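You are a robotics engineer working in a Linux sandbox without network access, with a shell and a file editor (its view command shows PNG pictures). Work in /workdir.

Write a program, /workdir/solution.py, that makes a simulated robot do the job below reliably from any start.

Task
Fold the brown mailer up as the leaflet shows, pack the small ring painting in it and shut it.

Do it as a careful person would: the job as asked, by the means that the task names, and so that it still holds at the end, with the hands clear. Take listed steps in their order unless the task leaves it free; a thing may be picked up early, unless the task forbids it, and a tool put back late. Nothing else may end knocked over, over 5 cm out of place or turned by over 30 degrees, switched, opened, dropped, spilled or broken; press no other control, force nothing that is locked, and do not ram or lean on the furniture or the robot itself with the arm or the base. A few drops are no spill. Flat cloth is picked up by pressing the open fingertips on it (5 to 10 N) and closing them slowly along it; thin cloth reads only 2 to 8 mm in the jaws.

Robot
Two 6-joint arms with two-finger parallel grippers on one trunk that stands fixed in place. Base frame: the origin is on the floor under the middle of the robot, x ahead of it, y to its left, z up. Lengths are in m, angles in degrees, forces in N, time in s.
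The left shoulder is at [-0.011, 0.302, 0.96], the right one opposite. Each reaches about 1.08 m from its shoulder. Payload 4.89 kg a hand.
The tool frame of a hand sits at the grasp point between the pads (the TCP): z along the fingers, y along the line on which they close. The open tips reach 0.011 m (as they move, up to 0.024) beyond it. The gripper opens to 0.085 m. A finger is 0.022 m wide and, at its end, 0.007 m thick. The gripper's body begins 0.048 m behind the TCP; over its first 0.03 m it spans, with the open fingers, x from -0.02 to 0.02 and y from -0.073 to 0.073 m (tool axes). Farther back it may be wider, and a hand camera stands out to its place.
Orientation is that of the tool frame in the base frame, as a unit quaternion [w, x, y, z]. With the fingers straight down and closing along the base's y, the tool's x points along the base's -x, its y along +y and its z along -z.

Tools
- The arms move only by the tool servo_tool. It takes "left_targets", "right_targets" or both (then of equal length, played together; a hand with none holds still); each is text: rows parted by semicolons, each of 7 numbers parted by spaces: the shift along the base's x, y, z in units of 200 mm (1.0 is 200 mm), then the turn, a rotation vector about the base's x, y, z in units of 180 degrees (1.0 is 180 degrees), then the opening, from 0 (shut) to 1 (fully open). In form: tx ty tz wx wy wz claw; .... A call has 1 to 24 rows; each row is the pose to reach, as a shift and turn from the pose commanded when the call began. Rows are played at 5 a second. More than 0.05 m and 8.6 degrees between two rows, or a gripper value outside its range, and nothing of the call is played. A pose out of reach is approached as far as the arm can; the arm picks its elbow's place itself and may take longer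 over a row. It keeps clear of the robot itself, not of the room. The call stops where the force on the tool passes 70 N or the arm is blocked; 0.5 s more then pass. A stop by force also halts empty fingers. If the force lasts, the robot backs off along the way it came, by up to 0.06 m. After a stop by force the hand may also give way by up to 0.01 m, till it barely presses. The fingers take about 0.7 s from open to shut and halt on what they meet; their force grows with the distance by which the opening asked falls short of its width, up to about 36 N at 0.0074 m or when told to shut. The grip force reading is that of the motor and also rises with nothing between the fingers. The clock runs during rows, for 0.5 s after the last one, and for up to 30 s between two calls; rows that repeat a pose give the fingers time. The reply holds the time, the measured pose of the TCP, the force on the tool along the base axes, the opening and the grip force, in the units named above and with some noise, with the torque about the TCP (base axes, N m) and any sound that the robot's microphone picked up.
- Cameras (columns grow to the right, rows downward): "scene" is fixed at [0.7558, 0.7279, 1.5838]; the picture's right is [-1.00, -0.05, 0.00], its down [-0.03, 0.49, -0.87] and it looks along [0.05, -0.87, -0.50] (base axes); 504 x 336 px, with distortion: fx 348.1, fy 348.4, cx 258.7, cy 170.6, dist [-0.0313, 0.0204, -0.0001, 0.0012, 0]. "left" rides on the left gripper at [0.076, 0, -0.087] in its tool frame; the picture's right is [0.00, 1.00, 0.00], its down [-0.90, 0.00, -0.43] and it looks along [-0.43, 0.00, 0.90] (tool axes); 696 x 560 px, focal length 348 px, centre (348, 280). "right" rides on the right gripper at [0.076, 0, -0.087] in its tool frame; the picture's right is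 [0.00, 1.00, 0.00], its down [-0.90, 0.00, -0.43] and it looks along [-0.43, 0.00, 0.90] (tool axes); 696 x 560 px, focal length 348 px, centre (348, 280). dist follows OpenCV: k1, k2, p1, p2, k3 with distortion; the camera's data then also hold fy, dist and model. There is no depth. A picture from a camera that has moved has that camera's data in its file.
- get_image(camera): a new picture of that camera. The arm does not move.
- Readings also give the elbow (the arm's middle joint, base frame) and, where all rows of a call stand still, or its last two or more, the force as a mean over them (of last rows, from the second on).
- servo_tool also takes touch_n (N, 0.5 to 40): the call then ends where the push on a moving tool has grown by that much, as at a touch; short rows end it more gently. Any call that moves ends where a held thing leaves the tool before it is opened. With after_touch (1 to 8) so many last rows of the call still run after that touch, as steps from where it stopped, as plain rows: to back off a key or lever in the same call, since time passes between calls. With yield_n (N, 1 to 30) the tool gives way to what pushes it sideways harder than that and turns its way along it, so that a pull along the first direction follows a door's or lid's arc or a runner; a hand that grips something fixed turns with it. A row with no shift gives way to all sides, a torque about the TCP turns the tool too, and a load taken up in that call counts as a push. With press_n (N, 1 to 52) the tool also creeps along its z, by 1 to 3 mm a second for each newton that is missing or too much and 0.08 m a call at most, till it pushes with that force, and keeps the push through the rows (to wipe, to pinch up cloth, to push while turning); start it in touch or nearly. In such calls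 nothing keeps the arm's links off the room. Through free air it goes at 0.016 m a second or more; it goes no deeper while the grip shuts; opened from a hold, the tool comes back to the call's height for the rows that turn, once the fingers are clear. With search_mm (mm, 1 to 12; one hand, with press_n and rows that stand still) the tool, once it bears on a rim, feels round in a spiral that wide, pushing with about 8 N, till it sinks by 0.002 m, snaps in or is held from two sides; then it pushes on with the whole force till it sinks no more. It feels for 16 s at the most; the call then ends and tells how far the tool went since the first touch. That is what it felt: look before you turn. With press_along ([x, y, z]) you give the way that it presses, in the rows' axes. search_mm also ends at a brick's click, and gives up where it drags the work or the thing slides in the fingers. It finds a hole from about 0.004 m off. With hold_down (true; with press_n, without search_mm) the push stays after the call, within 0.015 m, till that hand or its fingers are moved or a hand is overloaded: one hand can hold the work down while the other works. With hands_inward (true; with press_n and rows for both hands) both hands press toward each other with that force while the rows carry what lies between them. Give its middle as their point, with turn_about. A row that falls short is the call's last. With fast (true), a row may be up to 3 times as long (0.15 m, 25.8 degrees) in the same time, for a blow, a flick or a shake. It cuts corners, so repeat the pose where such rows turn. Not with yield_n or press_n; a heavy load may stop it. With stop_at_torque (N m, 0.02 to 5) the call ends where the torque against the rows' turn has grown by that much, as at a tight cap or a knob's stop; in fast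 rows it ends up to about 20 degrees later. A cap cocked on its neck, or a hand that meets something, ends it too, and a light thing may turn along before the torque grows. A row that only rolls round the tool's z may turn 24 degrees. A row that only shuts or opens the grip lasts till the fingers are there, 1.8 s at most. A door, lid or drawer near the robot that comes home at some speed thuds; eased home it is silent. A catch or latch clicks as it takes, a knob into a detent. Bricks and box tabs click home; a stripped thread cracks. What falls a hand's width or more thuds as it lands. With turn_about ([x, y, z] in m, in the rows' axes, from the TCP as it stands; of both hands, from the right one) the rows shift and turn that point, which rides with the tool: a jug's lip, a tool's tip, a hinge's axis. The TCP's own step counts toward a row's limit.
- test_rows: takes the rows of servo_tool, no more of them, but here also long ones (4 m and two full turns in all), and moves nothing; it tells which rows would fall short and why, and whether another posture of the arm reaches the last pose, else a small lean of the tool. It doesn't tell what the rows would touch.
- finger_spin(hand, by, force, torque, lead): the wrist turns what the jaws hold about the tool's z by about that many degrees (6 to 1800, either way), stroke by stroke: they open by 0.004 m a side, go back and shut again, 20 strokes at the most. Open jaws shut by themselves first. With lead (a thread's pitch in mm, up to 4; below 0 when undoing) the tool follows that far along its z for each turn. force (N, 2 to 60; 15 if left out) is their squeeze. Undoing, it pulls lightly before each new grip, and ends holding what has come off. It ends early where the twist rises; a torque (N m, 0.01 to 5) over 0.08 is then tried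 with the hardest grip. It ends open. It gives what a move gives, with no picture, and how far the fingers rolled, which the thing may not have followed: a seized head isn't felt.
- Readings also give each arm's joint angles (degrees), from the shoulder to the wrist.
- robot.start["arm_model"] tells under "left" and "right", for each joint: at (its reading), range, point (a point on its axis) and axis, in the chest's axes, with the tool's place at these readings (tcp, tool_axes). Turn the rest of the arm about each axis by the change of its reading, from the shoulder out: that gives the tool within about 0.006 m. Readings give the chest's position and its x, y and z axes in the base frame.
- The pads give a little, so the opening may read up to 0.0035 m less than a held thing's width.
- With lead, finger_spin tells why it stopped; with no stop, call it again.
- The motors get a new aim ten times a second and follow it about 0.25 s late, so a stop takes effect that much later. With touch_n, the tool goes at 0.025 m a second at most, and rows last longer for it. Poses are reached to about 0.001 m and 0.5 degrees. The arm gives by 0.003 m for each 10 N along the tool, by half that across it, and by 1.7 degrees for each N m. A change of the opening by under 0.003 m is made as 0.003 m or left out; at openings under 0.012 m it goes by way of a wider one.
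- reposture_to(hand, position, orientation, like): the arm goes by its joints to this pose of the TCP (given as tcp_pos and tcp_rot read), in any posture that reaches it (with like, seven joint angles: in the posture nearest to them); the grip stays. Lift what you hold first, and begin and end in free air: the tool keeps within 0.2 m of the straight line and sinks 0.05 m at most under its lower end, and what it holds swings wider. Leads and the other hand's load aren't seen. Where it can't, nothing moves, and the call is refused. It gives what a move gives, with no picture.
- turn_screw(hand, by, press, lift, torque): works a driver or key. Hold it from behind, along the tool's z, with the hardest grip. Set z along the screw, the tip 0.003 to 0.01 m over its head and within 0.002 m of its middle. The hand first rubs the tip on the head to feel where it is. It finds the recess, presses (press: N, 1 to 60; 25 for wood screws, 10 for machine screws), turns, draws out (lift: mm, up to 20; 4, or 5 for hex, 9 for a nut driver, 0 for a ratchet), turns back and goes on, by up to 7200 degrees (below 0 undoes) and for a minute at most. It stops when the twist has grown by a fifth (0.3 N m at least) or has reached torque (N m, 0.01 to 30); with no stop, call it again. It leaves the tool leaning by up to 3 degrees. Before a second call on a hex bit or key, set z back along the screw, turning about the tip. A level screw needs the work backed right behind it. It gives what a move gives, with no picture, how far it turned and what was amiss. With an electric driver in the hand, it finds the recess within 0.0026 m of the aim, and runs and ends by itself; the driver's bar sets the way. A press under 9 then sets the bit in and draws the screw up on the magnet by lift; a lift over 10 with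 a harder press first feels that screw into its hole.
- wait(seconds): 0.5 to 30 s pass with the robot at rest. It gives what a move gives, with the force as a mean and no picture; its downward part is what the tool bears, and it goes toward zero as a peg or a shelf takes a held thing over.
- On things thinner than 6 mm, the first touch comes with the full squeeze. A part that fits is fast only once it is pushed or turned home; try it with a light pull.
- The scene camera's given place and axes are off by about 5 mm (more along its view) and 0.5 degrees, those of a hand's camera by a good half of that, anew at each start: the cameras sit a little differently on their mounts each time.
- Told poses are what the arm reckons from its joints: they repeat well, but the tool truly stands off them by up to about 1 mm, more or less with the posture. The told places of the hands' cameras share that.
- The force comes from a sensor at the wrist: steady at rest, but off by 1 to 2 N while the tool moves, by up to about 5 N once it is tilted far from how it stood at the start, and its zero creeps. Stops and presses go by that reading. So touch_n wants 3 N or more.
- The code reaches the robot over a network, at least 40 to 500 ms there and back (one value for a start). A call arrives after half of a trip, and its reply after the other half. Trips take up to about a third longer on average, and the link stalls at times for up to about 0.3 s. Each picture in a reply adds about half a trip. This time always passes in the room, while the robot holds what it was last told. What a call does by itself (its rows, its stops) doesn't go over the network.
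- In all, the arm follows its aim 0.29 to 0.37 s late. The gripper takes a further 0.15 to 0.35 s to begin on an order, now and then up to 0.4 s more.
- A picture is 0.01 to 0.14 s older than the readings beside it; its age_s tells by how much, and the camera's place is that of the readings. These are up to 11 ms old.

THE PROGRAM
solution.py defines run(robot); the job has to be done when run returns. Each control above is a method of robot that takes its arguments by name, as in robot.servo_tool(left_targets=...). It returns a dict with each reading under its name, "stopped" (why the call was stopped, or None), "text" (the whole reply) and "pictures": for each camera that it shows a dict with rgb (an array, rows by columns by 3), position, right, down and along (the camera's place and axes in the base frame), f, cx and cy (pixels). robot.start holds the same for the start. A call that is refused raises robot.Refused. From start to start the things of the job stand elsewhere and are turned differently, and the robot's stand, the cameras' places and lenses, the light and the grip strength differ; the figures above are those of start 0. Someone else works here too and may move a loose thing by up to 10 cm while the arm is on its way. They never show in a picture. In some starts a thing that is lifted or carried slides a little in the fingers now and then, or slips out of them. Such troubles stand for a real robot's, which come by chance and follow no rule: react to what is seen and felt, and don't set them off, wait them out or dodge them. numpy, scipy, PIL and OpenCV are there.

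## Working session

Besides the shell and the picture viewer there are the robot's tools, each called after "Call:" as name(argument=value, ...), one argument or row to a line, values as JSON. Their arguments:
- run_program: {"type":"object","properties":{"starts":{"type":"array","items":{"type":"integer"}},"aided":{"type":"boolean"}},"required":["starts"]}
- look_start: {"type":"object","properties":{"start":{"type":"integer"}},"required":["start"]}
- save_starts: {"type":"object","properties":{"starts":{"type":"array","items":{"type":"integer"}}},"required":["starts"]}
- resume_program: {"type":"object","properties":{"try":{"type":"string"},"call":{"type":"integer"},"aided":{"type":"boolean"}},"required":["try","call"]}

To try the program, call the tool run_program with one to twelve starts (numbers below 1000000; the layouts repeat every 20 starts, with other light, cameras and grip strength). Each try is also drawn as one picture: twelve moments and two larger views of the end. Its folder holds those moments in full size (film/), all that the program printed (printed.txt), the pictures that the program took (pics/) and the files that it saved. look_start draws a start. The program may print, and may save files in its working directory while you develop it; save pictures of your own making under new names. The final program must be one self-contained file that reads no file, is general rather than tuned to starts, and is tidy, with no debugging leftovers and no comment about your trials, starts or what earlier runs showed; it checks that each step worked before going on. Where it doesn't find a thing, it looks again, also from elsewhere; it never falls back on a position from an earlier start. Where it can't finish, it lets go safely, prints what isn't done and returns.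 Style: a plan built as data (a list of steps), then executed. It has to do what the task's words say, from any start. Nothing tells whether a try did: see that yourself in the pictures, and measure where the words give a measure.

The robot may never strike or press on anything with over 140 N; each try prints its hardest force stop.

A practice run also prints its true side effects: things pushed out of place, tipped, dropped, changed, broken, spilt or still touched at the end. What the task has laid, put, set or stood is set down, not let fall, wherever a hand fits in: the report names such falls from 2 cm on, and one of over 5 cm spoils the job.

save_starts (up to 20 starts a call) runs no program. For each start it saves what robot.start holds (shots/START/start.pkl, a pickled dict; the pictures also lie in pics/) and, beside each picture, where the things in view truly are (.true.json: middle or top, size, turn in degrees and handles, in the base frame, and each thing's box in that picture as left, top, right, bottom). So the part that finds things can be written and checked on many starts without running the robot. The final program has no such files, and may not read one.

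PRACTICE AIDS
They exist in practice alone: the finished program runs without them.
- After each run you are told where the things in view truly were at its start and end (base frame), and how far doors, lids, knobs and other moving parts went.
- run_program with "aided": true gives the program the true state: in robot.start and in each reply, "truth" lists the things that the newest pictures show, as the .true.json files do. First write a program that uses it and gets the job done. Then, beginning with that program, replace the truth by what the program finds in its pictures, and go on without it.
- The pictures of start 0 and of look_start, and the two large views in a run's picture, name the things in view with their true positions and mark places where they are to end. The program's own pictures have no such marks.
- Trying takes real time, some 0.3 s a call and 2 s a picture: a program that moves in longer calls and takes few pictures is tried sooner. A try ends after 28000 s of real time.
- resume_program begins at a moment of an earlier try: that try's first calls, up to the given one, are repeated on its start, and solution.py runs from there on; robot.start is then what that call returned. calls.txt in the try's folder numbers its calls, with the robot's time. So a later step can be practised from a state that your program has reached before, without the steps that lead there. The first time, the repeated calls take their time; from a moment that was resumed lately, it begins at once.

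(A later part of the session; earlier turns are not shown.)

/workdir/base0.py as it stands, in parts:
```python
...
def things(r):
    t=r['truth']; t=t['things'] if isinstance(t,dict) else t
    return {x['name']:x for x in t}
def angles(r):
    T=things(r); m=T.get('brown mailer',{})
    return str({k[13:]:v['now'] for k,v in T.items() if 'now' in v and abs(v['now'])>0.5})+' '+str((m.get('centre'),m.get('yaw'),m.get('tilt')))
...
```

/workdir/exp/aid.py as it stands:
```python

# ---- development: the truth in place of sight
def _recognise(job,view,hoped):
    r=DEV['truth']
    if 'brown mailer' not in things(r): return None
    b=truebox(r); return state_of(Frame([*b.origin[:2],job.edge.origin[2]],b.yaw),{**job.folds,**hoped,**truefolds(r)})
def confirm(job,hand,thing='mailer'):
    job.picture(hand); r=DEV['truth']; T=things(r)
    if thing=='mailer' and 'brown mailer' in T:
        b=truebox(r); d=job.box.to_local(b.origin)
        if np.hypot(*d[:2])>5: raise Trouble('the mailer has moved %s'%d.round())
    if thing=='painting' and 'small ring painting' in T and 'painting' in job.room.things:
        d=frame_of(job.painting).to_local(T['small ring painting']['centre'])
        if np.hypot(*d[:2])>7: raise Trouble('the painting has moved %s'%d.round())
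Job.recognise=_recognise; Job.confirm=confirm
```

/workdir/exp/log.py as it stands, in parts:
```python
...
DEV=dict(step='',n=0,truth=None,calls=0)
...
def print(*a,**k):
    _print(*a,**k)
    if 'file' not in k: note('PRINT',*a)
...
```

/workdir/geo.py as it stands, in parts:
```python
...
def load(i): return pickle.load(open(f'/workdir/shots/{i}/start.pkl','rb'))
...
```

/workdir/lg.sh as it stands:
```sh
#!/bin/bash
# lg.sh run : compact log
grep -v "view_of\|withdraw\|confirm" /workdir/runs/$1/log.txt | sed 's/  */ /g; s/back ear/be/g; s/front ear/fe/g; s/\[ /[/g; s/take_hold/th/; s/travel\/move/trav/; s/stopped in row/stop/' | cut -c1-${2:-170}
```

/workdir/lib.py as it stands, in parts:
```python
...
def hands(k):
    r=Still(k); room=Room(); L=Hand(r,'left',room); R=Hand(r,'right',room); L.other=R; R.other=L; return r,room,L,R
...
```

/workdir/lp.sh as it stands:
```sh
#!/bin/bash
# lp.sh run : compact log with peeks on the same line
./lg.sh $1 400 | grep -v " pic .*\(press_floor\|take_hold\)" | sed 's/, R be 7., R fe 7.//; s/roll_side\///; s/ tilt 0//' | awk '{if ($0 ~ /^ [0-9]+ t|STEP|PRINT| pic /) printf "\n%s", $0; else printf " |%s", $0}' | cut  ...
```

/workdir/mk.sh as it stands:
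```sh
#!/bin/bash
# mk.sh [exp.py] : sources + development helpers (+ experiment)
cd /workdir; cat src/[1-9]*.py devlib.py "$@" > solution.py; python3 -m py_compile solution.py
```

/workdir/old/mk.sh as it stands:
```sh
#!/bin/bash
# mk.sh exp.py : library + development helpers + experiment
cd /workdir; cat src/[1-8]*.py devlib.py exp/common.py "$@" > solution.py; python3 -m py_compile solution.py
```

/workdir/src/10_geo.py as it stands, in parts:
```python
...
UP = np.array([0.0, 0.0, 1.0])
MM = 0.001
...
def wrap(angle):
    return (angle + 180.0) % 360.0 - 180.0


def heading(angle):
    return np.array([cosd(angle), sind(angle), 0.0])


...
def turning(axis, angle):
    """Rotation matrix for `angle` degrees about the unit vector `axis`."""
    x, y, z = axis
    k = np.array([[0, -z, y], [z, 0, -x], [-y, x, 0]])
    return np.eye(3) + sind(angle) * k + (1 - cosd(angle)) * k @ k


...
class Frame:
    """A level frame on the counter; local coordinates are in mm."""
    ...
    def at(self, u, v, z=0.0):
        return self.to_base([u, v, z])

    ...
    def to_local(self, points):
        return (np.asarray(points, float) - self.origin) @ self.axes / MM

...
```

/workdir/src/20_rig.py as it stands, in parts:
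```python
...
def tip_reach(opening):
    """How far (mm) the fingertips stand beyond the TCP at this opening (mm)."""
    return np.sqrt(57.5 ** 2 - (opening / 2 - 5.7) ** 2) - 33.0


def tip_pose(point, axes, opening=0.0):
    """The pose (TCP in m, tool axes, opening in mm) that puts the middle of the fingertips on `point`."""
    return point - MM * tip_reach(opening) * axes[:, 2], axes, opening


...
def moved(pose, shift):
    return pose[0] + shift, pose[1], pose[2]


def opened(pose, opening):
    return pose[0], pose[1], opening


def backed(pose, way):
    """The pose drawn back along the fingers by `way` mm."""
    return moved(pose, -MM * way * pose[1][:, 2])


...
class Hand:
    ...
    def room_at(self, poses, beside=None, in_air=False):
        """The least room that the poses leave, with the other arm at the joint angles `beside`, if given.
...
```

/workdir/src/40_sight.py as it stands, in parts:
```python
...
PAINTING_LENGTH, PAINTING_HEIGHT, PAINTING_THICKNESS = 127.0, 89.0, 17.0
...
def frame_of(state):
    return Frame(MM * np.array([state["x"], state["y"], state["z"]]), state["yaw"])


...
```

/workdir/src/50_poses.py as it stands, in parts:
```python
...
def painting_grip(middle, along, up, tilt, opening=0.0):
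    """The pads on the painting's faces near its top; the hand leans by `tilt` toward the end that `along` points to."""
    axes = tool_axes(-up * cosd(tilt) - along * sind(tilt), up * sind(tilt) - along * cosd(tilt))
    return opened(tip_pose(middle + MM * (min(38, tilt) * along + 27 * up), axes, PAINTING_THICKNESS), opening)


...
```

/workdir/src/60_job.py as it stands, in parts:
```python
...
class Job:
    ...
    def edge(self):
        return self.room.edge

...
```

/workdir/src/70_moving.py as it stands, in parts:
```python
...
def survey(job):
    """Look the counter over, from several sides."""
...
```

```bash
cd /workdir && cat > exp/x.py <<'EOF'
TRIES=1
DEV.update(resume=('085_start12',6),stop=7,peek=('roll_side',),cams=('right','left'))
EOF
./mk.sh exp/log.py exp/aid.py exp/x.py; for r in 085_start8 085_start13 085_start0 085_start11 085_start4; do echo == $r; sed -n '/^STEP 6/,/^STEP 7/p' runs/$r/log.txt | grep -E "roll_side/(move|travel|touch|press)|hold_walls/move" | cut -d' ' -f5- | cut -c1-110 | sed -n '4p;6,13p' | sed 's/roll_side\///;s/  */ /g'; done; cat > t.py <<'EOF'
import pickle
for run,n in (('085_start13',28),('085_start11',28),('085_start11',32),('085_start8',28),('085_start0',28),('085_start4',28)):
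    import glob
    for f in sorted(glob.glob(f'runs/{run}/p*.pkl')):
        e=pickle.load(open(f,'rb'))
        if e['tag']=='confirm' and e['step'][0]==8 and e['state']['painting']:
            T=[t for t in e['truth'] if t['name']=='small ring painting']
            print(f,e['hand'],{k:round(float(v),1) for k,v in e['state']['painting'].items()},[{k:t.get(k) for k in ('centre','yaw','tilt')} for t in T])
    if run=='085_start11': continue
EOF
./py t.py
```

```text
== 085_start8
l hold_walls/move [-94.2 -0.1 50.1] w58.1 [-1.3 -0.7 5.8] 
l travel [-231.3 -8.2 -19.8] w0.0 [-1.3 0.6 -0.2] 
l travel [-231.2 -8. -19.7] w0.0 [-1.4 0.4 -0.3] 
l move [-100.3 -7.7 71.6] w67.0 [-4. 0.9 -1.3] 
l move [-73.6 -8.1 51.8] w52.5 [-0. -0.1 2.4] 
l move [-72.9 -7.5 39.2] w45.5 [-0.8 0.6 4.5] 
l move [-73. -7.5 17.5] w45.5 [0.6 0.2 3.3] 
l move [-91.8 -7.8 12.2] w9.2 [ 4. -0.5 3.4] 
l move [-87.6 -7.5 66.3] w0.0 [ 0.3 -0.5 0.4] 
== 085_start13
l hold_walls/move [-94.2 0.2 49.1] w56.4 [-1.6 -1.2 5.4] 
l travel [-230.6 -7.9 -20.4] w0.0 [ 2.8 0.7 -2.8] 
l travel [-230.5 -7.8 -20.3] w0.0 [ 2.6 0.9 -2.7] 
l move [-99.6 -8.1 70.4] w66.9 [ 0.1 0.6 -4.9] 
l move [-73.1 -8.3 50.7] w51.1 [0.9 0.2 1.4] 
l move [-73.1 -8. 38.4] w45.6 [-0.1 -0.6 2.7] 
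l move [-73. -7.8 17. ] w45.6 [ 0.9 -0.1 1.4] 
l move [-93. -8.1 8.6] w9.1 [ 2.1 0.1 -0.1] 
l move [-87.6 -8.3 65.3] w0.0 [-0.5 -0.6 -0.2] 
== 085_start0
l hold_walls/move [-93.8 0.5 49.7] w56.8 [-1.1 -0.4 5.7] 
l travel [-230.4 -8.4 -19.4] w0.0 [-0.8 2.5 3.9] 
l travel [-230.3 -8.3 -19.3] w0.0 [-0.9 2.4 3.8] 
l move [-98.7 -8.3 71.7] w65.9 [-3.5 2.1 3.5] 
l move [-72.9 -7.9 52.6] w53.6 [-0.6 0.6 3.4] 
l move [-72.5 -8.6 39.6] w44.8 [-0.8 0.4 3.7] 
l move [-72. -8.3 18.4] w45.2 [0.1 0.4 4.1] 
l move [-91.5 -8.1 12.3] w9.7 [2.4 1.3 4.4] 
l move [-86.8 -7.9 66.5] w0.0 [-0.6 0.4 0.2] 
== 085_start11
l hold_walls/move [-94. -0.5 50. ] w56.8 [-1.5 -0.4 4.5] 
l travel [-230.2 -8.4 -19.2] w0.0 [-1.5 -3.2 1.7] 
l travel [-230.1 -8.5 -19.1] w0.0 [-1.5 -3.2 1.8] 
l move [-99.2 -8.3 71.4] w66.5 [-4.2 -3.6 -0.6] 
l move [-72.6 -7.9 51.9] w51.3 [-0.8 -1.1 3.3] 
l move [-72.2 -8.2 40.3] w46.5 [0.4 0.6 2.5] 
l move [-72.5 -8.8 18.9] w46.5 [ 0.8 -0.4 2.4] 
l move [-90.6 -8.6 13.3] w9.2 [ 5.2 -1.2 4.7] 
l move [-87.1 -8.4 66.8] w0.0 [-0.2 -0.3 -0.2] 
== 085_start4
l hold_walls/move [-93.4 -0. 50.3] w58.0 [-0.8 0.6 6.2] 
l travel [-230. -8.3 -20.4] w0.0 [-0.8 2. 1.8] 
l travel [-230. -8.3 -20.4] w0.0 [-0.8 2. 2. ] 
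l move [-99.5 -8. 70.9] w66.4 [-3.2 1.5 0. ] 
l move [-72.7 -8.3 51.7] w51.2 [0.2 1.5 2.4] 
l move [-72.9 -8.5 39.1] w43.6 [-0.8 1.1 3.6] 
l move [-72.6 -8.6 17.8] w44.0 [0.1 0.9 4.2] 
l move [-92. -8.1 11.1] w9.2 [3.2 1.3 3.2] 
l move [-87. -8. 65.8] w0.0 [-0.1 0.6 0.3] 
runs/085_start13/p024.pkl right {'z': 922.6, 'lean': 90.0, 'yaw': 96.9, 'x': 1050.0, 'y': -51.0} [{'centre': [1.049, -0.051, 0.967], 'yaw': 98.0, 'tilt': 90}]
runs/085_start13/p028.pkl left {'z': 922.5, 'lean': 90.0, 'yaw': 97.3, 'x': 1049.4, 'y': -51.6} [{'centre': [1.049, -0.051, 0.967], 'yaw': 98.0, 'tilt': 90}]
runs/085_start11/p024.pkl right {'z': 927.4, 'lean': 90.0, 'yaw': 125.8, 'x': 1007.7, 'y': -61.8} [{'centre': [1.012, -0.063, 0.967], 'yaw': -55.0, 'tilt': 90}]
runs/085_start11/p028.pkl left {'z': 921.6, 'lean': 90.0, 'yaw': 124.8, 'x': 1009.0, 'y': -63.7} [{'centre': [1.012, -0.063, 0.967], 'yaw': -55.0, 'tilt': 90}]
runs/085_start11/p032.pkl left {'z': 921.6, 'lean': 90.0, 'yaw': 131.2, 'x': 952.6, 'y': 11.0} [{'centre': [0.961, 0.011, 0.964], 'yaw': -56.0, 'tilt': 90}]
runs/085_start11/p024.pkl right {'z': 927.4, 'lean': 90.0, 'yaw': 125.8, 'x': 1007.7, 'y': -61.8} [{'centre': [1.012, -0.063, 0.967], 'yaw': -55.0, 'tilt': 90}]
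runs/085_start11/p028.pkl left {'z': 921.6, 'lean': 90.0, 'yaw': 124.8, 'x': 1009.0, 'y': -63.7} [{'centre': [1.012, -0.063, 0.967], 'yaw': -55.0, 'tilt': 90}]
runs/085_start11/p032.pkl left {'z': 921.6, 'lean': 90.0, 'yaw': 131.2, 'x': 952.6, 'y': 11.0} [{'centre': [0.961, 0.011, 0.964], 'yaw': -56.0, 'tilt': 90}]
runs/085_start8/p024.pkl right {'z': 921.9, 'lean': 90.0, 'yaw': 18.5, 'x': 1003.2, 'y': -12.1} [{'centre': [1.005, -0.013, 0.967], 'yaw': -161.0, 'tilt': 90}]
runs/085_start8/p028.pkl left {'z': 922.6, 'lean': 90.0, 'yaw': 18.7, 'x': 1003.2, 'y': -13.1} [{'centre': [1.005, -0.013, 0.967], 'yaw': -161.0, 'tilt': 90}]
runs/085_start0/p024.pkl right {'z': 922.0, 'lean': 90.0, 'yaw': 84.7, 'x': 1008.9, 'y': -71.1} [{'centre': [1.008, -0.072, 0.967], 'yaw': 85.0, 'tilt': 90}]
runs/085_start0/p028.pkl right {'z': 922.0, 'lean': 90.0, 'yaw': 85.1, 'x': 1008.5, 'y': -71.9} [{'centre': [1.008, -0.072, 0.967], 'yaw': 85.0, 'tilt': 90}]
runs/085_start4/p030.pkl right {'z': 923.9, 'lean': 90.0, 'yaw': 57.6, 'x': 977.6, 'y': -19.4} [{'centre': [0.978, -0.018, 0.967], 'yaw': 58.0, 'tilt': 90}]
runs/085_start4/p034.pkl right {'z': 922.8, 'lean': 90.0, 'yaw': 57.4, 'x': 979.1, 'y': -18.3} [{'centre': [0.978, -0.018, 0.967], 'yaw': 58.0, 'tilt': 90}]
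```

Call:
resume_program(
  try="085_start12",
  call=116,
  aided=true,
)

```text
start 12: the program ran to its end; ended at 425 s after 80 calls; force stops 0; side effects: none; picture: runs/086_start12/film.png
truly, at the start (base frame, m): brown mailer middle [0.741, -0.333, 0.913], turned -137.0 degrees; small ring painting middle [0.89, -0.107, 0.967], turned 119.0 degrees; brown mailer inside top [0.744, -0.336, 0.914], turned -137.0 degrees; brown mailer right front ear middle [0.597, -0.349, 0.913], turned to -0.0 degrees (shut 90.0, open 0.0); brown mailer right inner wall middle [0.61, -0.455, 0.913], turned to 0.0 degrees (shut 90.0, open 0.0); brown mailer right wall top middle [0.632, -0.435, 0.913], turned to -0.0 degrees (shut 90.0, open 0.0); brown mailer right outer wall middle [0.654, -0.415, 0.913], turned to -0.0 degrees (shut 90.0, open 0.0); brown mailer front wall middle [0.682, -0.269, 0.913], turned to -0.0 degrees (shut 90.0, open 0.0); brown mailer right back ear middle [0.715, -0.476, 0.913], turned to -0.0 degrees (shut 90.0, open 0.0)
truly, at the end (base frame, m): brown mailer middle [0.676, -0.239, 0.912], turned -45.0 degrees; small ring painting middle [0.89, -0.107, 0.967], turned 119.0 degrees; brown mailer inside top [0.679, -0.236, 0.914], turned -45.0 degrees; brown mailer left lid wing middle [0.65, -0.122, 1.027], turned to 0.1 degrees (shut 90.0, open 0.0); brown mailer left wall top middle [0.612, -0.176, 0.966], turned to 90.4 degrees (shut 90.0, open 0.0); brown mailer left outer wall middle [0.61, -0.173, 0.939], turned to 89.5 degrees (shut 90.0, open 0.0); brown mailer tuck flap middle [0.724, -0.192, 1.108], turned to 0.0 degrees (shut 90.0, open 0.0); brown mailer lid middle [0.721, -0.194, 1.025], turned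 to -1.4 degrees (shut 90.0, open 0.0); brown mailer front wall middle [0.633, -0.283, 0.939], turned to 89.9 degrees (shut 90.0, open 0.0); brown mailer back wall middle [0.72, -0.196, 0.939], turned to 89.3 degrees (shut 90.0, open 0.0); brown mailer right lid wing middle [0.793, -0.265, 1.027], turned to 0.0 degrees (shut 90.0, open 0.0); brown mailer right front ear middle [0.718, -0.33, 0.938], turned to 81.8 degrees (shut 90.0, open 0.0); brown mailer right back ear middle [0.767, -0.281, 0.938], turned to 81.3 degrees (shut 90.0, open 0.0); brown mailer right outer wall middle [0.761, -0.324, 0.913], turned to 0.7 degrees (shut 90.0, open 0.0); picture holder middle [0.89, -0.107, 0.928], turned 119.0 degrees; brown mailer right wall top middle [0.782, -0.345, 0.913], turned to -0.1 degrees (shut 90.0, open 0.0)
truly, parts that move: brown mailer right front ear turns from 90 (shut) to 0 (open) degrees: -0 at the start, -8.2 to 141.2 on the way, 81.8 at the end; brown mailer right inner wall turns from 90 (shut) to 0 (open) degrees: 0 at the start, -0.6 to 0 on the way, -0.3 at the end; brown mailer right wall top turns from 90 (shut) to 0 (open) degrees: -0 at the start, -0.9 to -0 on the way, -0.1 at the end; brown mailer right outer wall turns from 90 (shut) to 0 (open) degrees: -0 at the start, -2.7 to 0.8 on the way, 0.7 at the end; brown mailer front wall turns from 90 (shut) to 0 (open) degrees: -0 at the start, -0.4 to 141.4 on the way, 89.9 at the end; brown mailer right back ear turns from 90 (shut) to 0 (open) degrees: -0 at the start, -7.9 to 139.9 on the way, 81.3 at the end; brown mailer back wall turns from 90 (shut) to 0 (open) degrees: -0.1 at the start, -0.1 to 141.5 on the way, 89.3 at the end; brown mailer right lid wing turns from 90 (shut)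 to 0 (open) degrees: 0 at the start, 0 to 0 on the way, 0 at the end
The mailer is folded, packed and shut.
```

```bash
cd /workdir && ./lp.sh 086_start12 220 | sed -n '5,24p'
```

```text
 124 t325 r hold_walls/close_in/travel [90.1 -32.7 78.5] w46.4 [-0.1 0.1 1. ]  | front 78, L be 82, L fe 82, R be 81, R fe 81 box [0. -0.2] -0.1 
 128 t332 r close_in/approach/touch [89.8 7.7 14.4] w46.4 [-0. -0.3 1. ] 
 129 t334 l hold_walls/approach/touch [-98.8 -0.1 65.7] w85.1 [0.1 -0.6 1.2]  | back 74, front 78, L be 82, L fe 82, R be 81, R fe 81 box [0. -0.1] -0.1 
 132 t337 l hold_walls/move [-97.7 -0.4 55.8] w85.1 [0.1 -2.3 3.2]  | back 75, front 78, L be 83, L fe 82, R be 81, R fe 81 box [-0.2 -0.1] -0.2 
 135 t341 l hold_walls/move [-96.8 -0.2 53.4] w77.7 [0.2 -1.3 3.9]  | back 81, front 82, L be 87, L fe 86, R be 81, R fe 81 box [-0.2 -0.1] -0.2 tilt 2 
 138 t344 l hold_walls/move [-96.3 0.2 50.7] w66.4 [-0.6 -1.5 5.1]  | back 86, front 88, L be 87, L fe 86, R be 81, R fe 81 box [-0.2 -0.1] -0.2 tilt 2 
 141 t348 l hold_walls/move [-94.7 0.2 49.6] w56.8 [-1.1 -1.6 5.9]  | front 91, L be 88, L fe 86, R be 81, R fe 81 box [-0.3 -0.2] -0.2 tilt 1 
 144 t352 r hold_walls/shut_on/grip [89.8 8.8 12.5] w2.9 [0. -0. 1.2]  | front 91, L be 88, L fe 86, R be 90, R fe 90 box [0.2 -0. ] -0.2 tilt 1 
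 147 t355 l hold_walls/move [-94.8 -0. 106.2] w56.3 [-0.1 -0.8 0. ]  | back 90, front 91, L be 82, L fe 82, R be 90, R fe 90 box [0. -0.1] -0.1 
 150 t362 l travel [-231.1 -8. -20.1] w0.0 [1.9 -0.4 -6.2]  | back 90, front 91, L fe 82, R be 90, R fe 90 box [0.7 -0.8] -0.1 
 153 t365 l travel [-231.1 -8. -20. ] w0.0 [1.8 -0.3 -5.8]  | back 90, front 91, L fe 82, R be 90, R fe 90 box [0.7 -0.8] -0.1 
 156 t371 l move [-100.2 -8.2 70.7] w66.4 [-1.1 -1.6 -9.2]  | front 90, L be 89, L fe 89, L outer 84, L top 2, R be 90, R fe 90 box [0.5 -0.7] 0.0 tilt 1 
 159 t376 l move [-73.5 -7.7 52.3] w53.7 [-0.5 -0.5 1. ]  | front 90, L be 90, L fe 90, L inner 12, L outer 90, L top 66, R be 90, R fe 90 box [0.5 -0.7] 0.0 
 162 t380 l move [-73.1 -8. 38.7] w44.9 [-0.3 -0.4 3.4]  | back 89, front 90, L be 90, L fe 90, L inner 13, L outer 90, L top 99, R be 90, R fe 90 box [-0.4 -1.1] -0.1 
 165 t383 l move [-73.5 -8.6 17.2] w45.1 [0.3 -0.4 2.4]  | back 89, front 90, L be 90, L fe 90, L inner 36, L outer 90, L top 100, R be 90, R fe 90 box [-0.2 -0.9] 0.0 
 168 t389 l move [-91.9 -7.6 11.9] w9.2 [4.9 -0.6 5. ]  | front 90, L be 90, L fe 90, L inner 108, L outer 90, L top 72, R be 89, R fe 89 box [-1.5 -0.4] -0.1 
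 171 t393 l grip [-91.5 -7.5 12.7] w29.9 [0.8 -1.2 1.5]  | front 90, L be 90, L fe 90, L inner 101, L outer 90, L top 78, R be 90, R fe 90 box [0.2 -0.4] -0.0 
 174 t397 l move [-87.8 -7.5 65.7] w0.0 [0.1 -0.7 0.6]  | front 90, L be 90, L fe 90, L inner 100, L outer 90, L top 79, R be 90, R fe 90 box [0.2 -0.4] -0.0 
 177 t400 l touch [-87.6 -7.7 56.5] w0.0 [-0.1 -1. 2.3] heard:click, click stop 1 (left:  | front 90, L be 90, L fe 90, L inner 98, L outer 90, L top 81, R be 90, R fe 90 box [0.2 -0.4] -0.0 
 180 t404 l press [-87.3 -7.5 54.8] w0.0 [0.2 -0.7 16.8]  | front 90, L be 90, L fe 90, L inner 89, L outer 90, L top 92, R be 90, R fe 90 box [0.4 -0.6] 0.1 tilt 1 
```

```bash
cd /workdir && cat > exp/peek.py <<'EOF'
def run(robot):
    T={}
    for c in ('right','left','scene'):
        r=robot.get_image(camera=c); T.update(things(r))
    q={'truth':list(T.values())}; print(angles(q), T['brown mailer'].get('tilt'), T['brown mailer'].get('centre'))
EOF
./mk.sh exp/peek.py; sed -n '126,136p' runs/085_start12/calls.txt | cut -c1-150
```

```text
126 335.7 s servo_tool
127 338.2 s servo_tool
128 340.4 s servo_tool
129 345.9 s servo_tool
130 347.2 s servo_tool
131 353.1 s servo_tool
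132 356.4 s servo_tool
133 359.2 s servo_tool
134 361.7 s servo_tool
135 365.9 s servo_tool
136 373.3 s servo_tool
```

Call:
resume_program(
  try="085_start12",
  call=133,
  aided=true,
)

```text
start 12: the program ran to its end; ended at 362 s after 3 calls; force stops 0; side effects: art box right front ear is still touched; art box right back ear is still touched; art box left inner is still touched; picture: runs/087_start12/film.png
truly, at the start (base frame, m): brown mailer middle [0.741, -0.333, 0.913], turned -137.0 degrees; small ring painting middle [0.89, -0.107, 0.967], turned 119.0 degrees; brown mailer inside top [0.744, -0.336, 0.914], turned -137.0 degrees; brown mailer right front ear middle [0.597, -0.349, 0.913], turned to -0.0 degrees (shut 90.0, open 0.0); brown mailer right inner wall middle [0.61, -0.455, 0.913], turned to 0.0 degrees (shut 90.0, open 0.0); brown mailer right wall top middle [0.632, -0.435, 0.913], turned to -0.0 degrees (shut 90.0, open 0.0); brown mailer right outer wall middle [0.654, -0.415, 0.913], turned to -0.0 degrees (shut 90.0, open 0.0); brown mailer front wall middle [0.682, -0.269, 0.913], turned to -0.0 degrees (shut 90.0, open 0.0); brown mailer right back ear middle [0.715, -0.476, 0.913], turned to -0.0 degrees (shut 90.0, open 0.0)
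truly, at the end (base frame, m): brown mailer middle [0.676, -0.24, 0.913], turned -45.0 degrees; small ring painting middle [0.89, -0.107, 0.967], turned 119.0 degrees; brown mailer inside top [0.679, -0.237, 0.914], turned -45.0 degrees; brown mailer left inner wall middle [0.619, -0.184, 0.966], turned to 8.9 degrees (shut 90.0, open 0.0); brown mailer right front ear middle [0.715, -0.328, 0.938], turned to 90.2 degrees (shut 90.0, open 0.0); brown mailer left wall top middle [0.599, -0.163, 0.963], turned to 97.6 degrees (shut 90.0, open 0.0); brown mailer right back ear middle [0.764, -0.279, 0.938], turned to 90.2 degrees (shut 90.0, open 0.0); brown mailer right outer wall middle [0.761, -0.324, 0.913], turned to 0.3 degrees (shut 90.0, open 0.0); brown mailer left outer wall middle [0.603, -0.167, 0.937], turned to 68.8 degrees (shut 90.0, open 0.0); brown mailer left front ear middle [0.587, -0.2, 0.938], turned to 88.2 degrees (shut 90.0, open 0.0); brown mailer left back ear middle [0.636, -0.151, 0.938], turned to 87.9 degrees (shut 90.0, open 0.0); brown mailer right wall top middle [0.782, -0.346, 0.913], turned to -0.2 degrees (shut 90.0, open 0.0); brown mailer left lid wing middle [0.65, -0.122, 1.027], turned to -0.1 degrees (shut 90.0, open 0.0); brown mailer right inner wall middle [0.803, -0.366, 0.913], turned to -0.4 degrees (shut 90.0, open 0.0); brown mailer front wall middle [0.632, -0.283, 0.939], turned to 89.9 degrees (shut 90.0, open 0.0); brown mailer back wall middle [0.72, -0.196, 0.939], turned to 89.2 degrees (shut 90.0, open 0.0)
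truly, parts that move: brown mailer right front ear turns from 90 (shut) to 0 (open) degrees: -0 at the start, -0 to 91.4 on the way, 90.2 at the end; brown mailer right inner wall turns from 90 (shut) to 0 (open) degrees: 0 at the start, -0.4 to 0 on the way, -0.4 at the end; brown mailer right wall top turns from 90 (shut) to 0 (open) degrees: -0 at the start, -0.2 to -0 on the way, -0.2 at the end; brown mailer right outer wall turns from 90 (shut) to 0 (open) degrees: -0 at the start, -0.1 to 0.3 on the way, 0.3 at the end; brown mailer front wall turns from 90 (shut) to 0 (open) degrees: -0 at the start, -0 to 91.1 on the way, 89.9 at the end; brown mailer right back ear turns from 90 (shut) to 0 (open) degrees: -0 at the start, -0 to 91.4 on the way, 90.2 at the end; brown mailer left inner wall turns from 90 (shut) to 0 (open) degrees: 0 at the start, 0 to 8.9 on the way, 8.9 at the end; brown mailer left wall top turns from 90 (shut) to 0 (open) degrees: 0 at the start, 0 to 100.2 on the way, 97.6 at the end
 ([0.676, -0.24, 0.913], -45.0, 0) 0 [0.676, -0.24, 0.913]
```

```bash
cd /workdir && ls runs/087_start12/pics; cat > t.py <<'EOF'
import cv2,glob,numpy as np
fs=sorted(glob.glob('runs/087_start12/pics/*.png'))
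ims=[cv2.imread(f) for f in fs[-3:]]
print(fs[-3:])
h=420
cv2.imwrite('v/p.png',np.hstack([cv2.resize(i,(int(i.shape[1]*h/i.shape[0]),h)) for i in ims]))
EOF
./py t.py
```

```text
170_right.json
170_right.png
171_left.json
171_left.png
172_scene.json
172_scene.png
['runs/087_start12/pics/170_right.png', 'runs/087_start12/pics/171_left.png', 'runs/087_start12/pics/172_scene.png']
```

View /workdir/v/p.png

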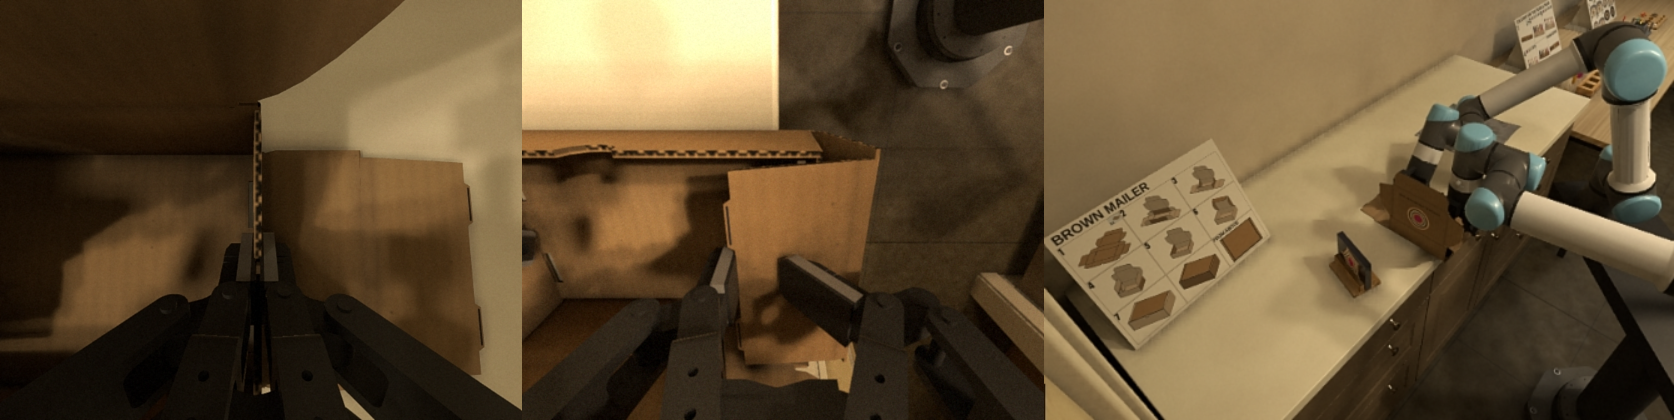

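```bash
cd /workdir && cat lib.py | head -70; cat fake.py | head -80; sed -n 1,60p devlib.py
```

```text
import glob
for _f in sorted(glob.glob('/workdir/src/[1-9]*.py'))+['/workdir/devlib.py']: exec(compile(open(_f).read(),_f,'exec'))
class Still:
    def __init__(s,k): s.start=startdata(k)
def hands(k):
    r=Still(k); room=Room(); L=Hand(r,'left',room); R=Hand(r,'right',room); L.other=R; R.other=L; return r,room,L,R
def overlay(view,rgb,shape,state,evidence=None):
    im=np.clip(rgb[...,::-1]*min(2.2,200/np.percentile(rgb,95)),0,255).astype(np.uint8).copy(); im[~view.seen]//=2; im[~view.seen,0]+=60
    if state:
        ch,px,n=shape.silhouette(view,state); off=find_edges(view,evidence,px,n,3) if evidence is not None else np.zeros(len(px))
        for p,o in zip(px,off): cv2.circle(im,(int(round(p[0])),int(round(p[1]))),1,(0,255,0) if abs(o)<1.5 else (0,0,255),-1)
    return im
def sheet(path,ims,cols,sc=1):
    ims=[cv2.resize(a,None,fx=sc,fy=sc,interpolation=cv2.INTER_AREA) for a in ims]
    while len(ims)%cols: ims.append(ims[0]*0)
    cv2.imwrite(path,np.vstack([np.hstack(ims[i:i+cols]) for i in range(0,len(ims),cols)]))
def logged(run,k):
    "the views that a try logged, with hands that stand as they stood"
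    r,room,L,R=hands(k); out=[]
    for e in pickle.load(open(f'/workdir/runs/{run}_start{k}/log.pkl','rb')):
        L.reply,R.reply=e['L'],e['R']; v=View(e['pic'],R if e.get('hand','right')=='right' else L); v.rgb=e['pic']['rgb']; v.truth={'truth':e['truth']}; v.tag=e.get('tag',''); v.entry=e; out.append(v)
    return out,L,R
from lib import *
import sys
class Fake:
    "kinematics only"
    class Refused(Exception): pass
    def __init__(s,k):
        s.start=startdata(k); s.t=0; s.state=dict(s.start); s.calls=0; s.pics=0; s.least={}
        s.arms={n:Arm(s.start['arm_model'][n],np.array(s.start['chest position'])) for n in ('left','right')}
        s.j={n:np.array(s.start[n+'_joint angles'])[s.arms[n].used] for n in s.arms}; s.bad=[]; s.job=None; s.gap=999; s.slack=999; s.cg=999
    def servo_tool(s,**kw):
        r={k:v for k,v in s.state.items() if k.startswith(('left_','right_','chest'))}; r['stopped']=None; s.calls+=1
        for n,a in s.arms.items():
            if n+'_targets' not in kw: continue
            p0,R0,_,_=a.forward(s.j[n]); rows=[[float(x) for x in t.split()] for t in kw[n+'_targets'].split(';')]
            assert len(rows)<=24
            if kw.get('touch_n',9)<9: rows[-1]=[x*0.5 for x in rows[-1][:6]]+rows[-1][6:]; r['stopped']='touch'
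            o='left' if n=='right' else 'right'; ob=s.arms[o].body(s.j[o])
            for x in rows:
                j=a.solve((p0+0.2*np.array(x[:3]),from_rotvec(np.pi*np.array(x[3:6]))@R0))
                if j is None or np.abs(j-s.j[n]).max()>60 or a.slack(j)<-3: r[n+' hand out of reach']='fake %s'%(None if j is None else j.round()); break
                s.j[n]=j; b=a.body(j); s.slack=min(s.slack,a.slack(j)); s.gap=min(s.gap,(distance.cdist(b,ob)/MM-BODY_RADII[:,None]-BODY_RADII).min()); s.cg=min(s.cg,s.job.room.gap_to_counter(b[3:],BODY_RADII[3:]))
            s.t+=0.2*len(rows)+0.9
            p,R,_,_=a.forward(s.j[n]); q=Rotation.from_matrix(R).as_quat(); w=rows[-1][6]*0.085
            r[n+'_tcp_pos']=p; r[n+'_tcp_rot']=q[[3,0,1,2]]; r[n+'_gripper_width']=max(w,s.thick); r[n+'_joint angles']=np.insert(s.j[n],2,0); r[n+'_ft_force']=[0,0,17]
        r['t']=s.t; s.state=r; return r
    thick=0.003
G=globals()
def survey_(job):
    S=pickle.load(open(f'/workdir/shots/{job.robot.k}/survey.pkl','rb')); job.room.edge=Frame(*S['E']); job.note_mailer(S['box']); job.note_painting(S['painting'])
    job.ground=Ground.__new__(Ground); job.ground.edge=job.edge; job.ground.gaps=S['gaps']; job.height_felt=True; job.robot.job=job
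def pic_(job,*a): job.robot.pics+=1
Job.look_for_painting=lambda job: [job.view_of(frame_of(job.painting).at(0,0,40),a,380) for a in (-90,0)]
Job.picture=pic_
def rec_(job,view,hoped):
    f={**job.folds,**hoped}
    if ('front ear',1) in f and not any(k[0]=='inner' for k in f): f.update(front=72,back=64)
    return state_of(job.box,f)
Job.recognise=rec_
Job.confirm=pic_
_th=take_hold
def take_hold_(job,hand,pose,o,s,thing='mailer'):
    job.robot.thick=0.003 if thing=='mailer' else 0.017; _th(job,hand,pose,o,s,thing); job.robot.thick=0.003
_st=stroke
def stroke_(job,goal):
    a=job.box; _st(job,goal); b=job.box; f=lambda x:'(%d,%d,%d)'%(*job.edge.to_local(x.origin)[:2],wrap(x.yaw-job.edge.yaw))
    job.robot.notes.append(f(b)+'g%d'%job.ground.gap(job.room.things['mailer']))
import lib
_tr=Hand.travel
def travel_(h,goal,*a,**k):
    try: _tr(h,goal,*a,**k)
    except Trouble:
        if os.environ.get('WHY'): explain(h,[h.pose,goal]); explain(h.other,[h.other.pose])
        raise
Hand.travel=travel_
lib.take_hold=take_hold_; lib.stroke=stroke_
def fake(k,upto=99,quiet=False):
    r=Fake(k); r.k=k; r.notes=[]; job=Job(r); survey_(job); t=time.time(); out=[]
    for i,step in enumerate(PLAN[1:upto],1):
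        r.gap=r.slack=r.cg=999
        try:
            if step.station: bring(job,step.station(job))
            step.action(job,*step.arguments); job.look(step.folds)
        except Trouble as e:
            out.append('FAIL %d %s: %s'%(i,step.name,e)); break
        if r.gap<25 or r.slack<3 or r.cg<4: out.append('%d:arms %.0f slack %.0f counter %.0f'%(i,r.gap,r.slack,r.cg))
        if step.action is stand_painting: r.notes.append('P')
    print(k,'t=%.0f calls %d pics %d cpu %.0f'%(r.t,r.calls,r.pics,time.time()-t),' '.join(r.notes),'|','; '.join(out),flush=True)
    return job
if __name__=='__main__':
    for k in map(int,sys.argv[1:]): fake(k)

# ---- development only
import json, pickle, os, time
np.set_printoptions(suppress=True,precision=4,linewidth=200)
ONLY=['lid']
def things(r):
    t=r['truth']; t=t['things'] if isinstance(t,dict) else t
    return {x['name']:x for x in t}
def angles(r):
    if 'truth' not in r: return ''
    T=things(r); m=T.get('brown mailer',{})
    return ', '.join('%s %.0f'%(k[13:].replace('right','R').replace('left','L').replace(' wall',''),v['now']) for k,v in sorted(T.items()) if 'now' in v and abs(v['now'])>1.5 and (not ONLY or any(o in k for o in ONLY)))+' '+str((m.get('centre'),m.get('yaw'),m.get('tilt')))
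def truebox(r):
    T=things(r); ref={'brown mailer':('centre',0,0),'brown mailer back wall':('pivot',0,61.5),'brown mailer front wall':('pivot',0,-61.5),'brown mailer left outer wall':('pivot',-93.2,0),'brown mailer right outer wall':('pivot',93.2,0)}
    A=[];Bq=[]; ys=[np.radians(T['brown mailer']['yaw'])]
    for k,(f,u,v) in ref.items():
        if k in T: A.append([u/1000,v/1000]); Bq.append(T[k][f][:2])
    yaw=ys[0]; A=np.array(A);Bq=np.array(Bq)
    if len(A)>=4:
        a=A-A.mean(0); b=Bq-Bq.mean(0); y2=np.arctan2((a[:,0]*b[:,1]-a[:,1]*b[:,0]).sum(),(a*b).sum()); yaw=yaw+0.5*((y2-yaw+np.pi)%(2*np.pi)-np.pi)
    R=np.array([[np.cos(yaw),-np.sin(yaw)],[np.sin(yaw),np.cos(yaw)]])
    return Frame([*(Bq-A@R.T).mean(0),0.911],np.degrees(yaw))
def startdata(k): return pickle.load(open(f'/workdir/shots/{k%20}/start.pkl','rb'))
def trueedge(k):
    "origin at the foot of the left base; u along the edge to the right, v into the counter"
    a,c=json.load(open('/workdir/edges.json'))[str(k%20)]; n=heading(a); L=np.array([0.06,0.42,0.911])
    return Frame(L+n*(c-n@L),a-90)
def say(h,tag='',fr=None):
    r=h.reply; F=h.force; p=h.measured(0); t=p[0]+p[1][:,2]*tip_reach(h.width)*MM
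    extra={k:v for k,v in r.items() if not k.startswith(('left','right','chest')) and k not in('text','t','truth','pictures','stopped')}
    if fr: t=fr.to_local(t); F=F@fr.axes
    print('%-10s t%.0f %s tip'%(tag,r['t'],h.name[0]),np.round(t,1 if fr else 4),'w%.1f F'%h.width,np.round(F,1),angles(r),extra or '',(r['stopped'] or '')[:60])
def explain(h,poses):
    other=h.other.arm.body(h.other.joints)
    for i,p in enumerate(poses):
        j=h.arm.solve(p)
        if j is None: print('  no IK at',i,h.room.edge.to_local(p[0]).round(0)); continue
        b=h.arm.body(j); g=distance.cdist(b,other)/MM-BODY_RADII[:,None]-BODY_RADII
        print(' ',i,h.room.edge.to_local(p[0]).round(0),j.round(0),'slack %.0f self %.0f %s counter %.0f stand %.0f air %.0f'%(h.arm.slack(j),g.min(),tuple(int(x) for x in np.unravel_index(g.argmin(),g.shape)),h.room.gap_to_counter(b[3:],BODY_RADII[3:]),h.arm.gap_to_stand(b[11:],BODY_RADII[11:]),h.room_at([p],None,True)))
```

```bash
cd /workdir && cat > t.py <<'EOF'
from lib import *
for k in range(20):
    r,room,L,R=hands(k); S=pickle.load(open(f'/workdir/shots/{k}/survey.pkl','rb')); room.edge=Frame(*S['E']); fr=frame_of(S['painting'])
    out=[]
    for h in (R,L):
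        best=None
        for skew in sorted(range(-28,29,2),key=abs):
            opts=[]
            for end,tilt in itertools.product((0,180),range(10,91,10)):
                along=heading(fr.yaw+end); p=painting_grip(fr.at(0,0,PAINTING_HEIGHT/2),along,UP,tilt)
                tip=p[0]+MM*tip_reach(17)*p[1][:,2]
                for cam in (1,-1):
                    ax=turning(UP,skew)@p[1]@np.diag([cam,cam,1]); q=opened(tip_pose(tip,ax,17),60)
                    opts.append((h.room_at([backed(q,50),q,moved(q,0.04*UP)]),tilt,cam))
            m=max(opts)
            if m[0]>1: best=(skew,round(m[0],1),m[1],m[2],[o[1] for o in opts if o[0]>1 and o[2]==1]); break
        out.append(best)
    print(k,room.edge.to_local(fr.origin)[:2].round(),round(wrap(fr.yaw-room.edge.yaw)%180),*out)
EOF
./py t.py
```

```text
0 [-322.  190.] 40 (-4, np.float64(9.8), 70, -1, [70]) None
1 [-234.  137.] 34 (0, np.float64(40.4), 40, -1, [20, 30, 40, 50, 60, 70]) (6, np.float64(4.7), 70, -1, [70])
2 [-314.  171.] 128 (0, np.float64(41.7), 40, -1, [30, 40, 50, 60, 70]) (0, np.float64(38.1), 50, -1, [40, 50, 60, 70])
3 [-293.  132.] 135 (0, np.float64(52.6), 40, -1, [20, 30, 40, 50, 60, 70]) (0, np.float64(40.3), 50, -1, [30, 40, 50, 60, 70])
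4 [-337.  130.] 12 (0, np.float64(40.3), 50, -1, [30, 40, 50, 60, 70]) None
5 [-259.  104.] 37 (0, np.float64(38.7), 40, 1, [30, 40, 50, 60, 70]) (2, np.float64(10.1), 70, -1, [60, 70])
6 [-340.  132.] 6 (0, np.float64(40.3), 50, -1, [30, 40, 50, 60, 70]) (-28, np.float64(6.8), 60, 1, [60, 70])
7 [-289.   95.] 114 (0, np.float64(45.3), 40, -1, [30, 40, 50, 60, 70, 80]) (0, np.float64(58.2), 40, -1, [])
8 [-363.  144.] 154 (0, np.float64(40.3), 50, -1, []) (0, np.float64(23.0), 60, -1, [50, 60, 70])
9 [ 81. 241.] 93 (4, np.float64(7.0), 70, -1, [70]) (0, np.float64(70.2), 20, -1, [10])
10 [-338.  116.] 14 (0, np.float64(38.4), 50, 1, [40, 50, 60, 70]) None
11 [-330.  184.] 81 (24, np.float64(5.6), 60, 1, [60, 70]) (0, np.float64(27.8), 60, -1, [50, 60, 70, 80])
12 [-214.  129.] 74 (0, np.float64(13.7), 60, 1, [50, 60, 70]) (0, np.float64(46.9), 40, -1, [30, 40, 50, 60, 70, 80])
13 [-367.  203.] 52 None None
14 [-247.  183.] 102 (0, np.float64(40.4), 40, 1, [30, 40, 50, 60, 70]) (0, np.float64(40.3), 50, -1, [40, 50, 60])
15 [-258.  176.] 157 (0, np.float64(52.6), 40, -1, [20, 30, 40, 50, 60]) (-4, np.float64(2.5), 70, 1, [60, 70])
16 [-349.  110.] 54 (-12, np.float64(2.2), 70, 1, [70]) (0, np.float64(20.7), 60, -1, [50, 60, 70])
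17 [-382.  117.] 172 (0, np.float64(40.3), 50, -1, [40, 50, 60, 70]) (-8, np.float64(6.8), 60, -1, [60, 70])
18 [-244.  140.] 166 (0, np.float64(58.4), 30, -1, [20, 30, 40, 50, 60, 70]) (-2, np.float64(2.6), 70, 1, [60, 70])
19 [-258.  165.] 117 (0, np.float64(51.8), 40, -1, [20, 30, 40, 50, 60, 70]) (0, np.float64(40.3), 50, -1, [])
```

```bash
cd /workdir && cat > t.py <<'EOF'
from lib import *
for k in (13,0):
    r,room,L,R=hands(k); S=pickle.load(open(f'/workdir/shots/{k}/survey.pkl','rb')); room.edge=Frame(*S['E']); fr=frame_of(S['painting'])
    for h in (R,L):
      toward=fr.v*np.sign(fr.v@(h.arm.base-fr.origin))
      for a,up in ((38,27),(50,27),(52,33),(52,0)):
        out=[]
        for sk in (0,8,16,24,32):
          best=None
          for off in range(0,60,2):
            opts=[]
            for end,tilt,skew in itertools.product((0,180),range(50,91,5),(sk,-sk)):
                along=heading(fr.yaw+end); p=painting_grip(fr.at(0,0,PAINTING_HEIGHT/2),along,UP,tilt)
                tip=fr.at(0,0,PAINTING_HEIGHT/2)+MM*(a*along+up*UP+off*toward)
                ax=turning(UP,skew)@p[1]; q=opened(tip_pose(tip,ax,17),60)
                opts.append((h.room_at([backed(q,45),q,moved(q,0.03*UP)]),tilt))
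            m=max(opts)
            if m[0]>1: best=(off,m[1]); break
          out.append(best)
        print(k,h.name,a,up,out)
print(R.arm.range)
T=[t for t in json.load(open(glob.glob('shots/13/pics/*scene*.true.json')[0]))] if 0 else None
e=pickle.load(open('runs/085_start13/p026.pkl','rb'))
print([t for t in e['truth'] if t['name'] in('picture holder','small ring painting')])
EOF
./py t.py
```

```text
13 right 38 27 [None, None, (42, 75), (22, 70), (4, 70)]
13 right 50 27 [None, None, (42, 75), (22, 70), (4, 70)]
13 right 52 33 [None, None, (42, 75), (22, 70), (4, 70)]
13 right 52 0 [None, None, (38, 75), (18, 70), (0, 65)]
13 left 38 27 [None, (48, 70), (28, 70), (10, 70), (0, 70)]
13 left 50 27 [None, (42, 70), (24, 70), (4, 70), (0, 65)]
13 left 52 33 [None, (42, 70), (22, 70), (4, 70), (0, 65)]
13 left 52 0 [None, (38, 70), (20, 65), (0, 65), (0, 60)]
0 right 38 27 [(8, 75), (0, 65), (0, 55), (0, 55), (0, 50)]
0 right 50 27 [(8, 75), (0, 60), (0, 55), (0, 50), (0, 50)]
0 right 52 33 [(8, 75), (0, 65), (0, 55), (0, 50), (0, 50)]
0 right 52 0 [(4, 75), (0, 60), (0, 55), (0, 50), (0, 50)]
0 left 38 27 [None, (48, 75), (28, 70), (10, 70), (0, 70)]
0 left 50 27 [None, (46, 75), (26, 70), (6, 70), (0, 70)]
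0 left 52 33 [None, (46, 75), (26, 70), (6, 70), (0, 70)]
0 left 52 0 [None, (42, 75), (22, 70), (4, 65), (0, 65)]
[[-170.  170.]
 [ -95.  112.]
 [   2.  164.]
 [ -66.  273.]
 [-170.  170.]
 [-175.  175.]]
[{'name': 'small ring painting', 'centre': [1.049, -0.051, 0.967], 'size': [0.127, 0.089, 0.017], 'yaw': 98.0, 'tilt': 90, 'foot_top_z': [0.923, 1.012]}, {'name': 'picture holder', 'centre': [1.049, -0.051, 0.928], 'size': [0.12, 0.08, 0.034], 'yaw': 98.0, 'tilt': 0, 'foot_top_z': [0.911, 0.945]}]
```

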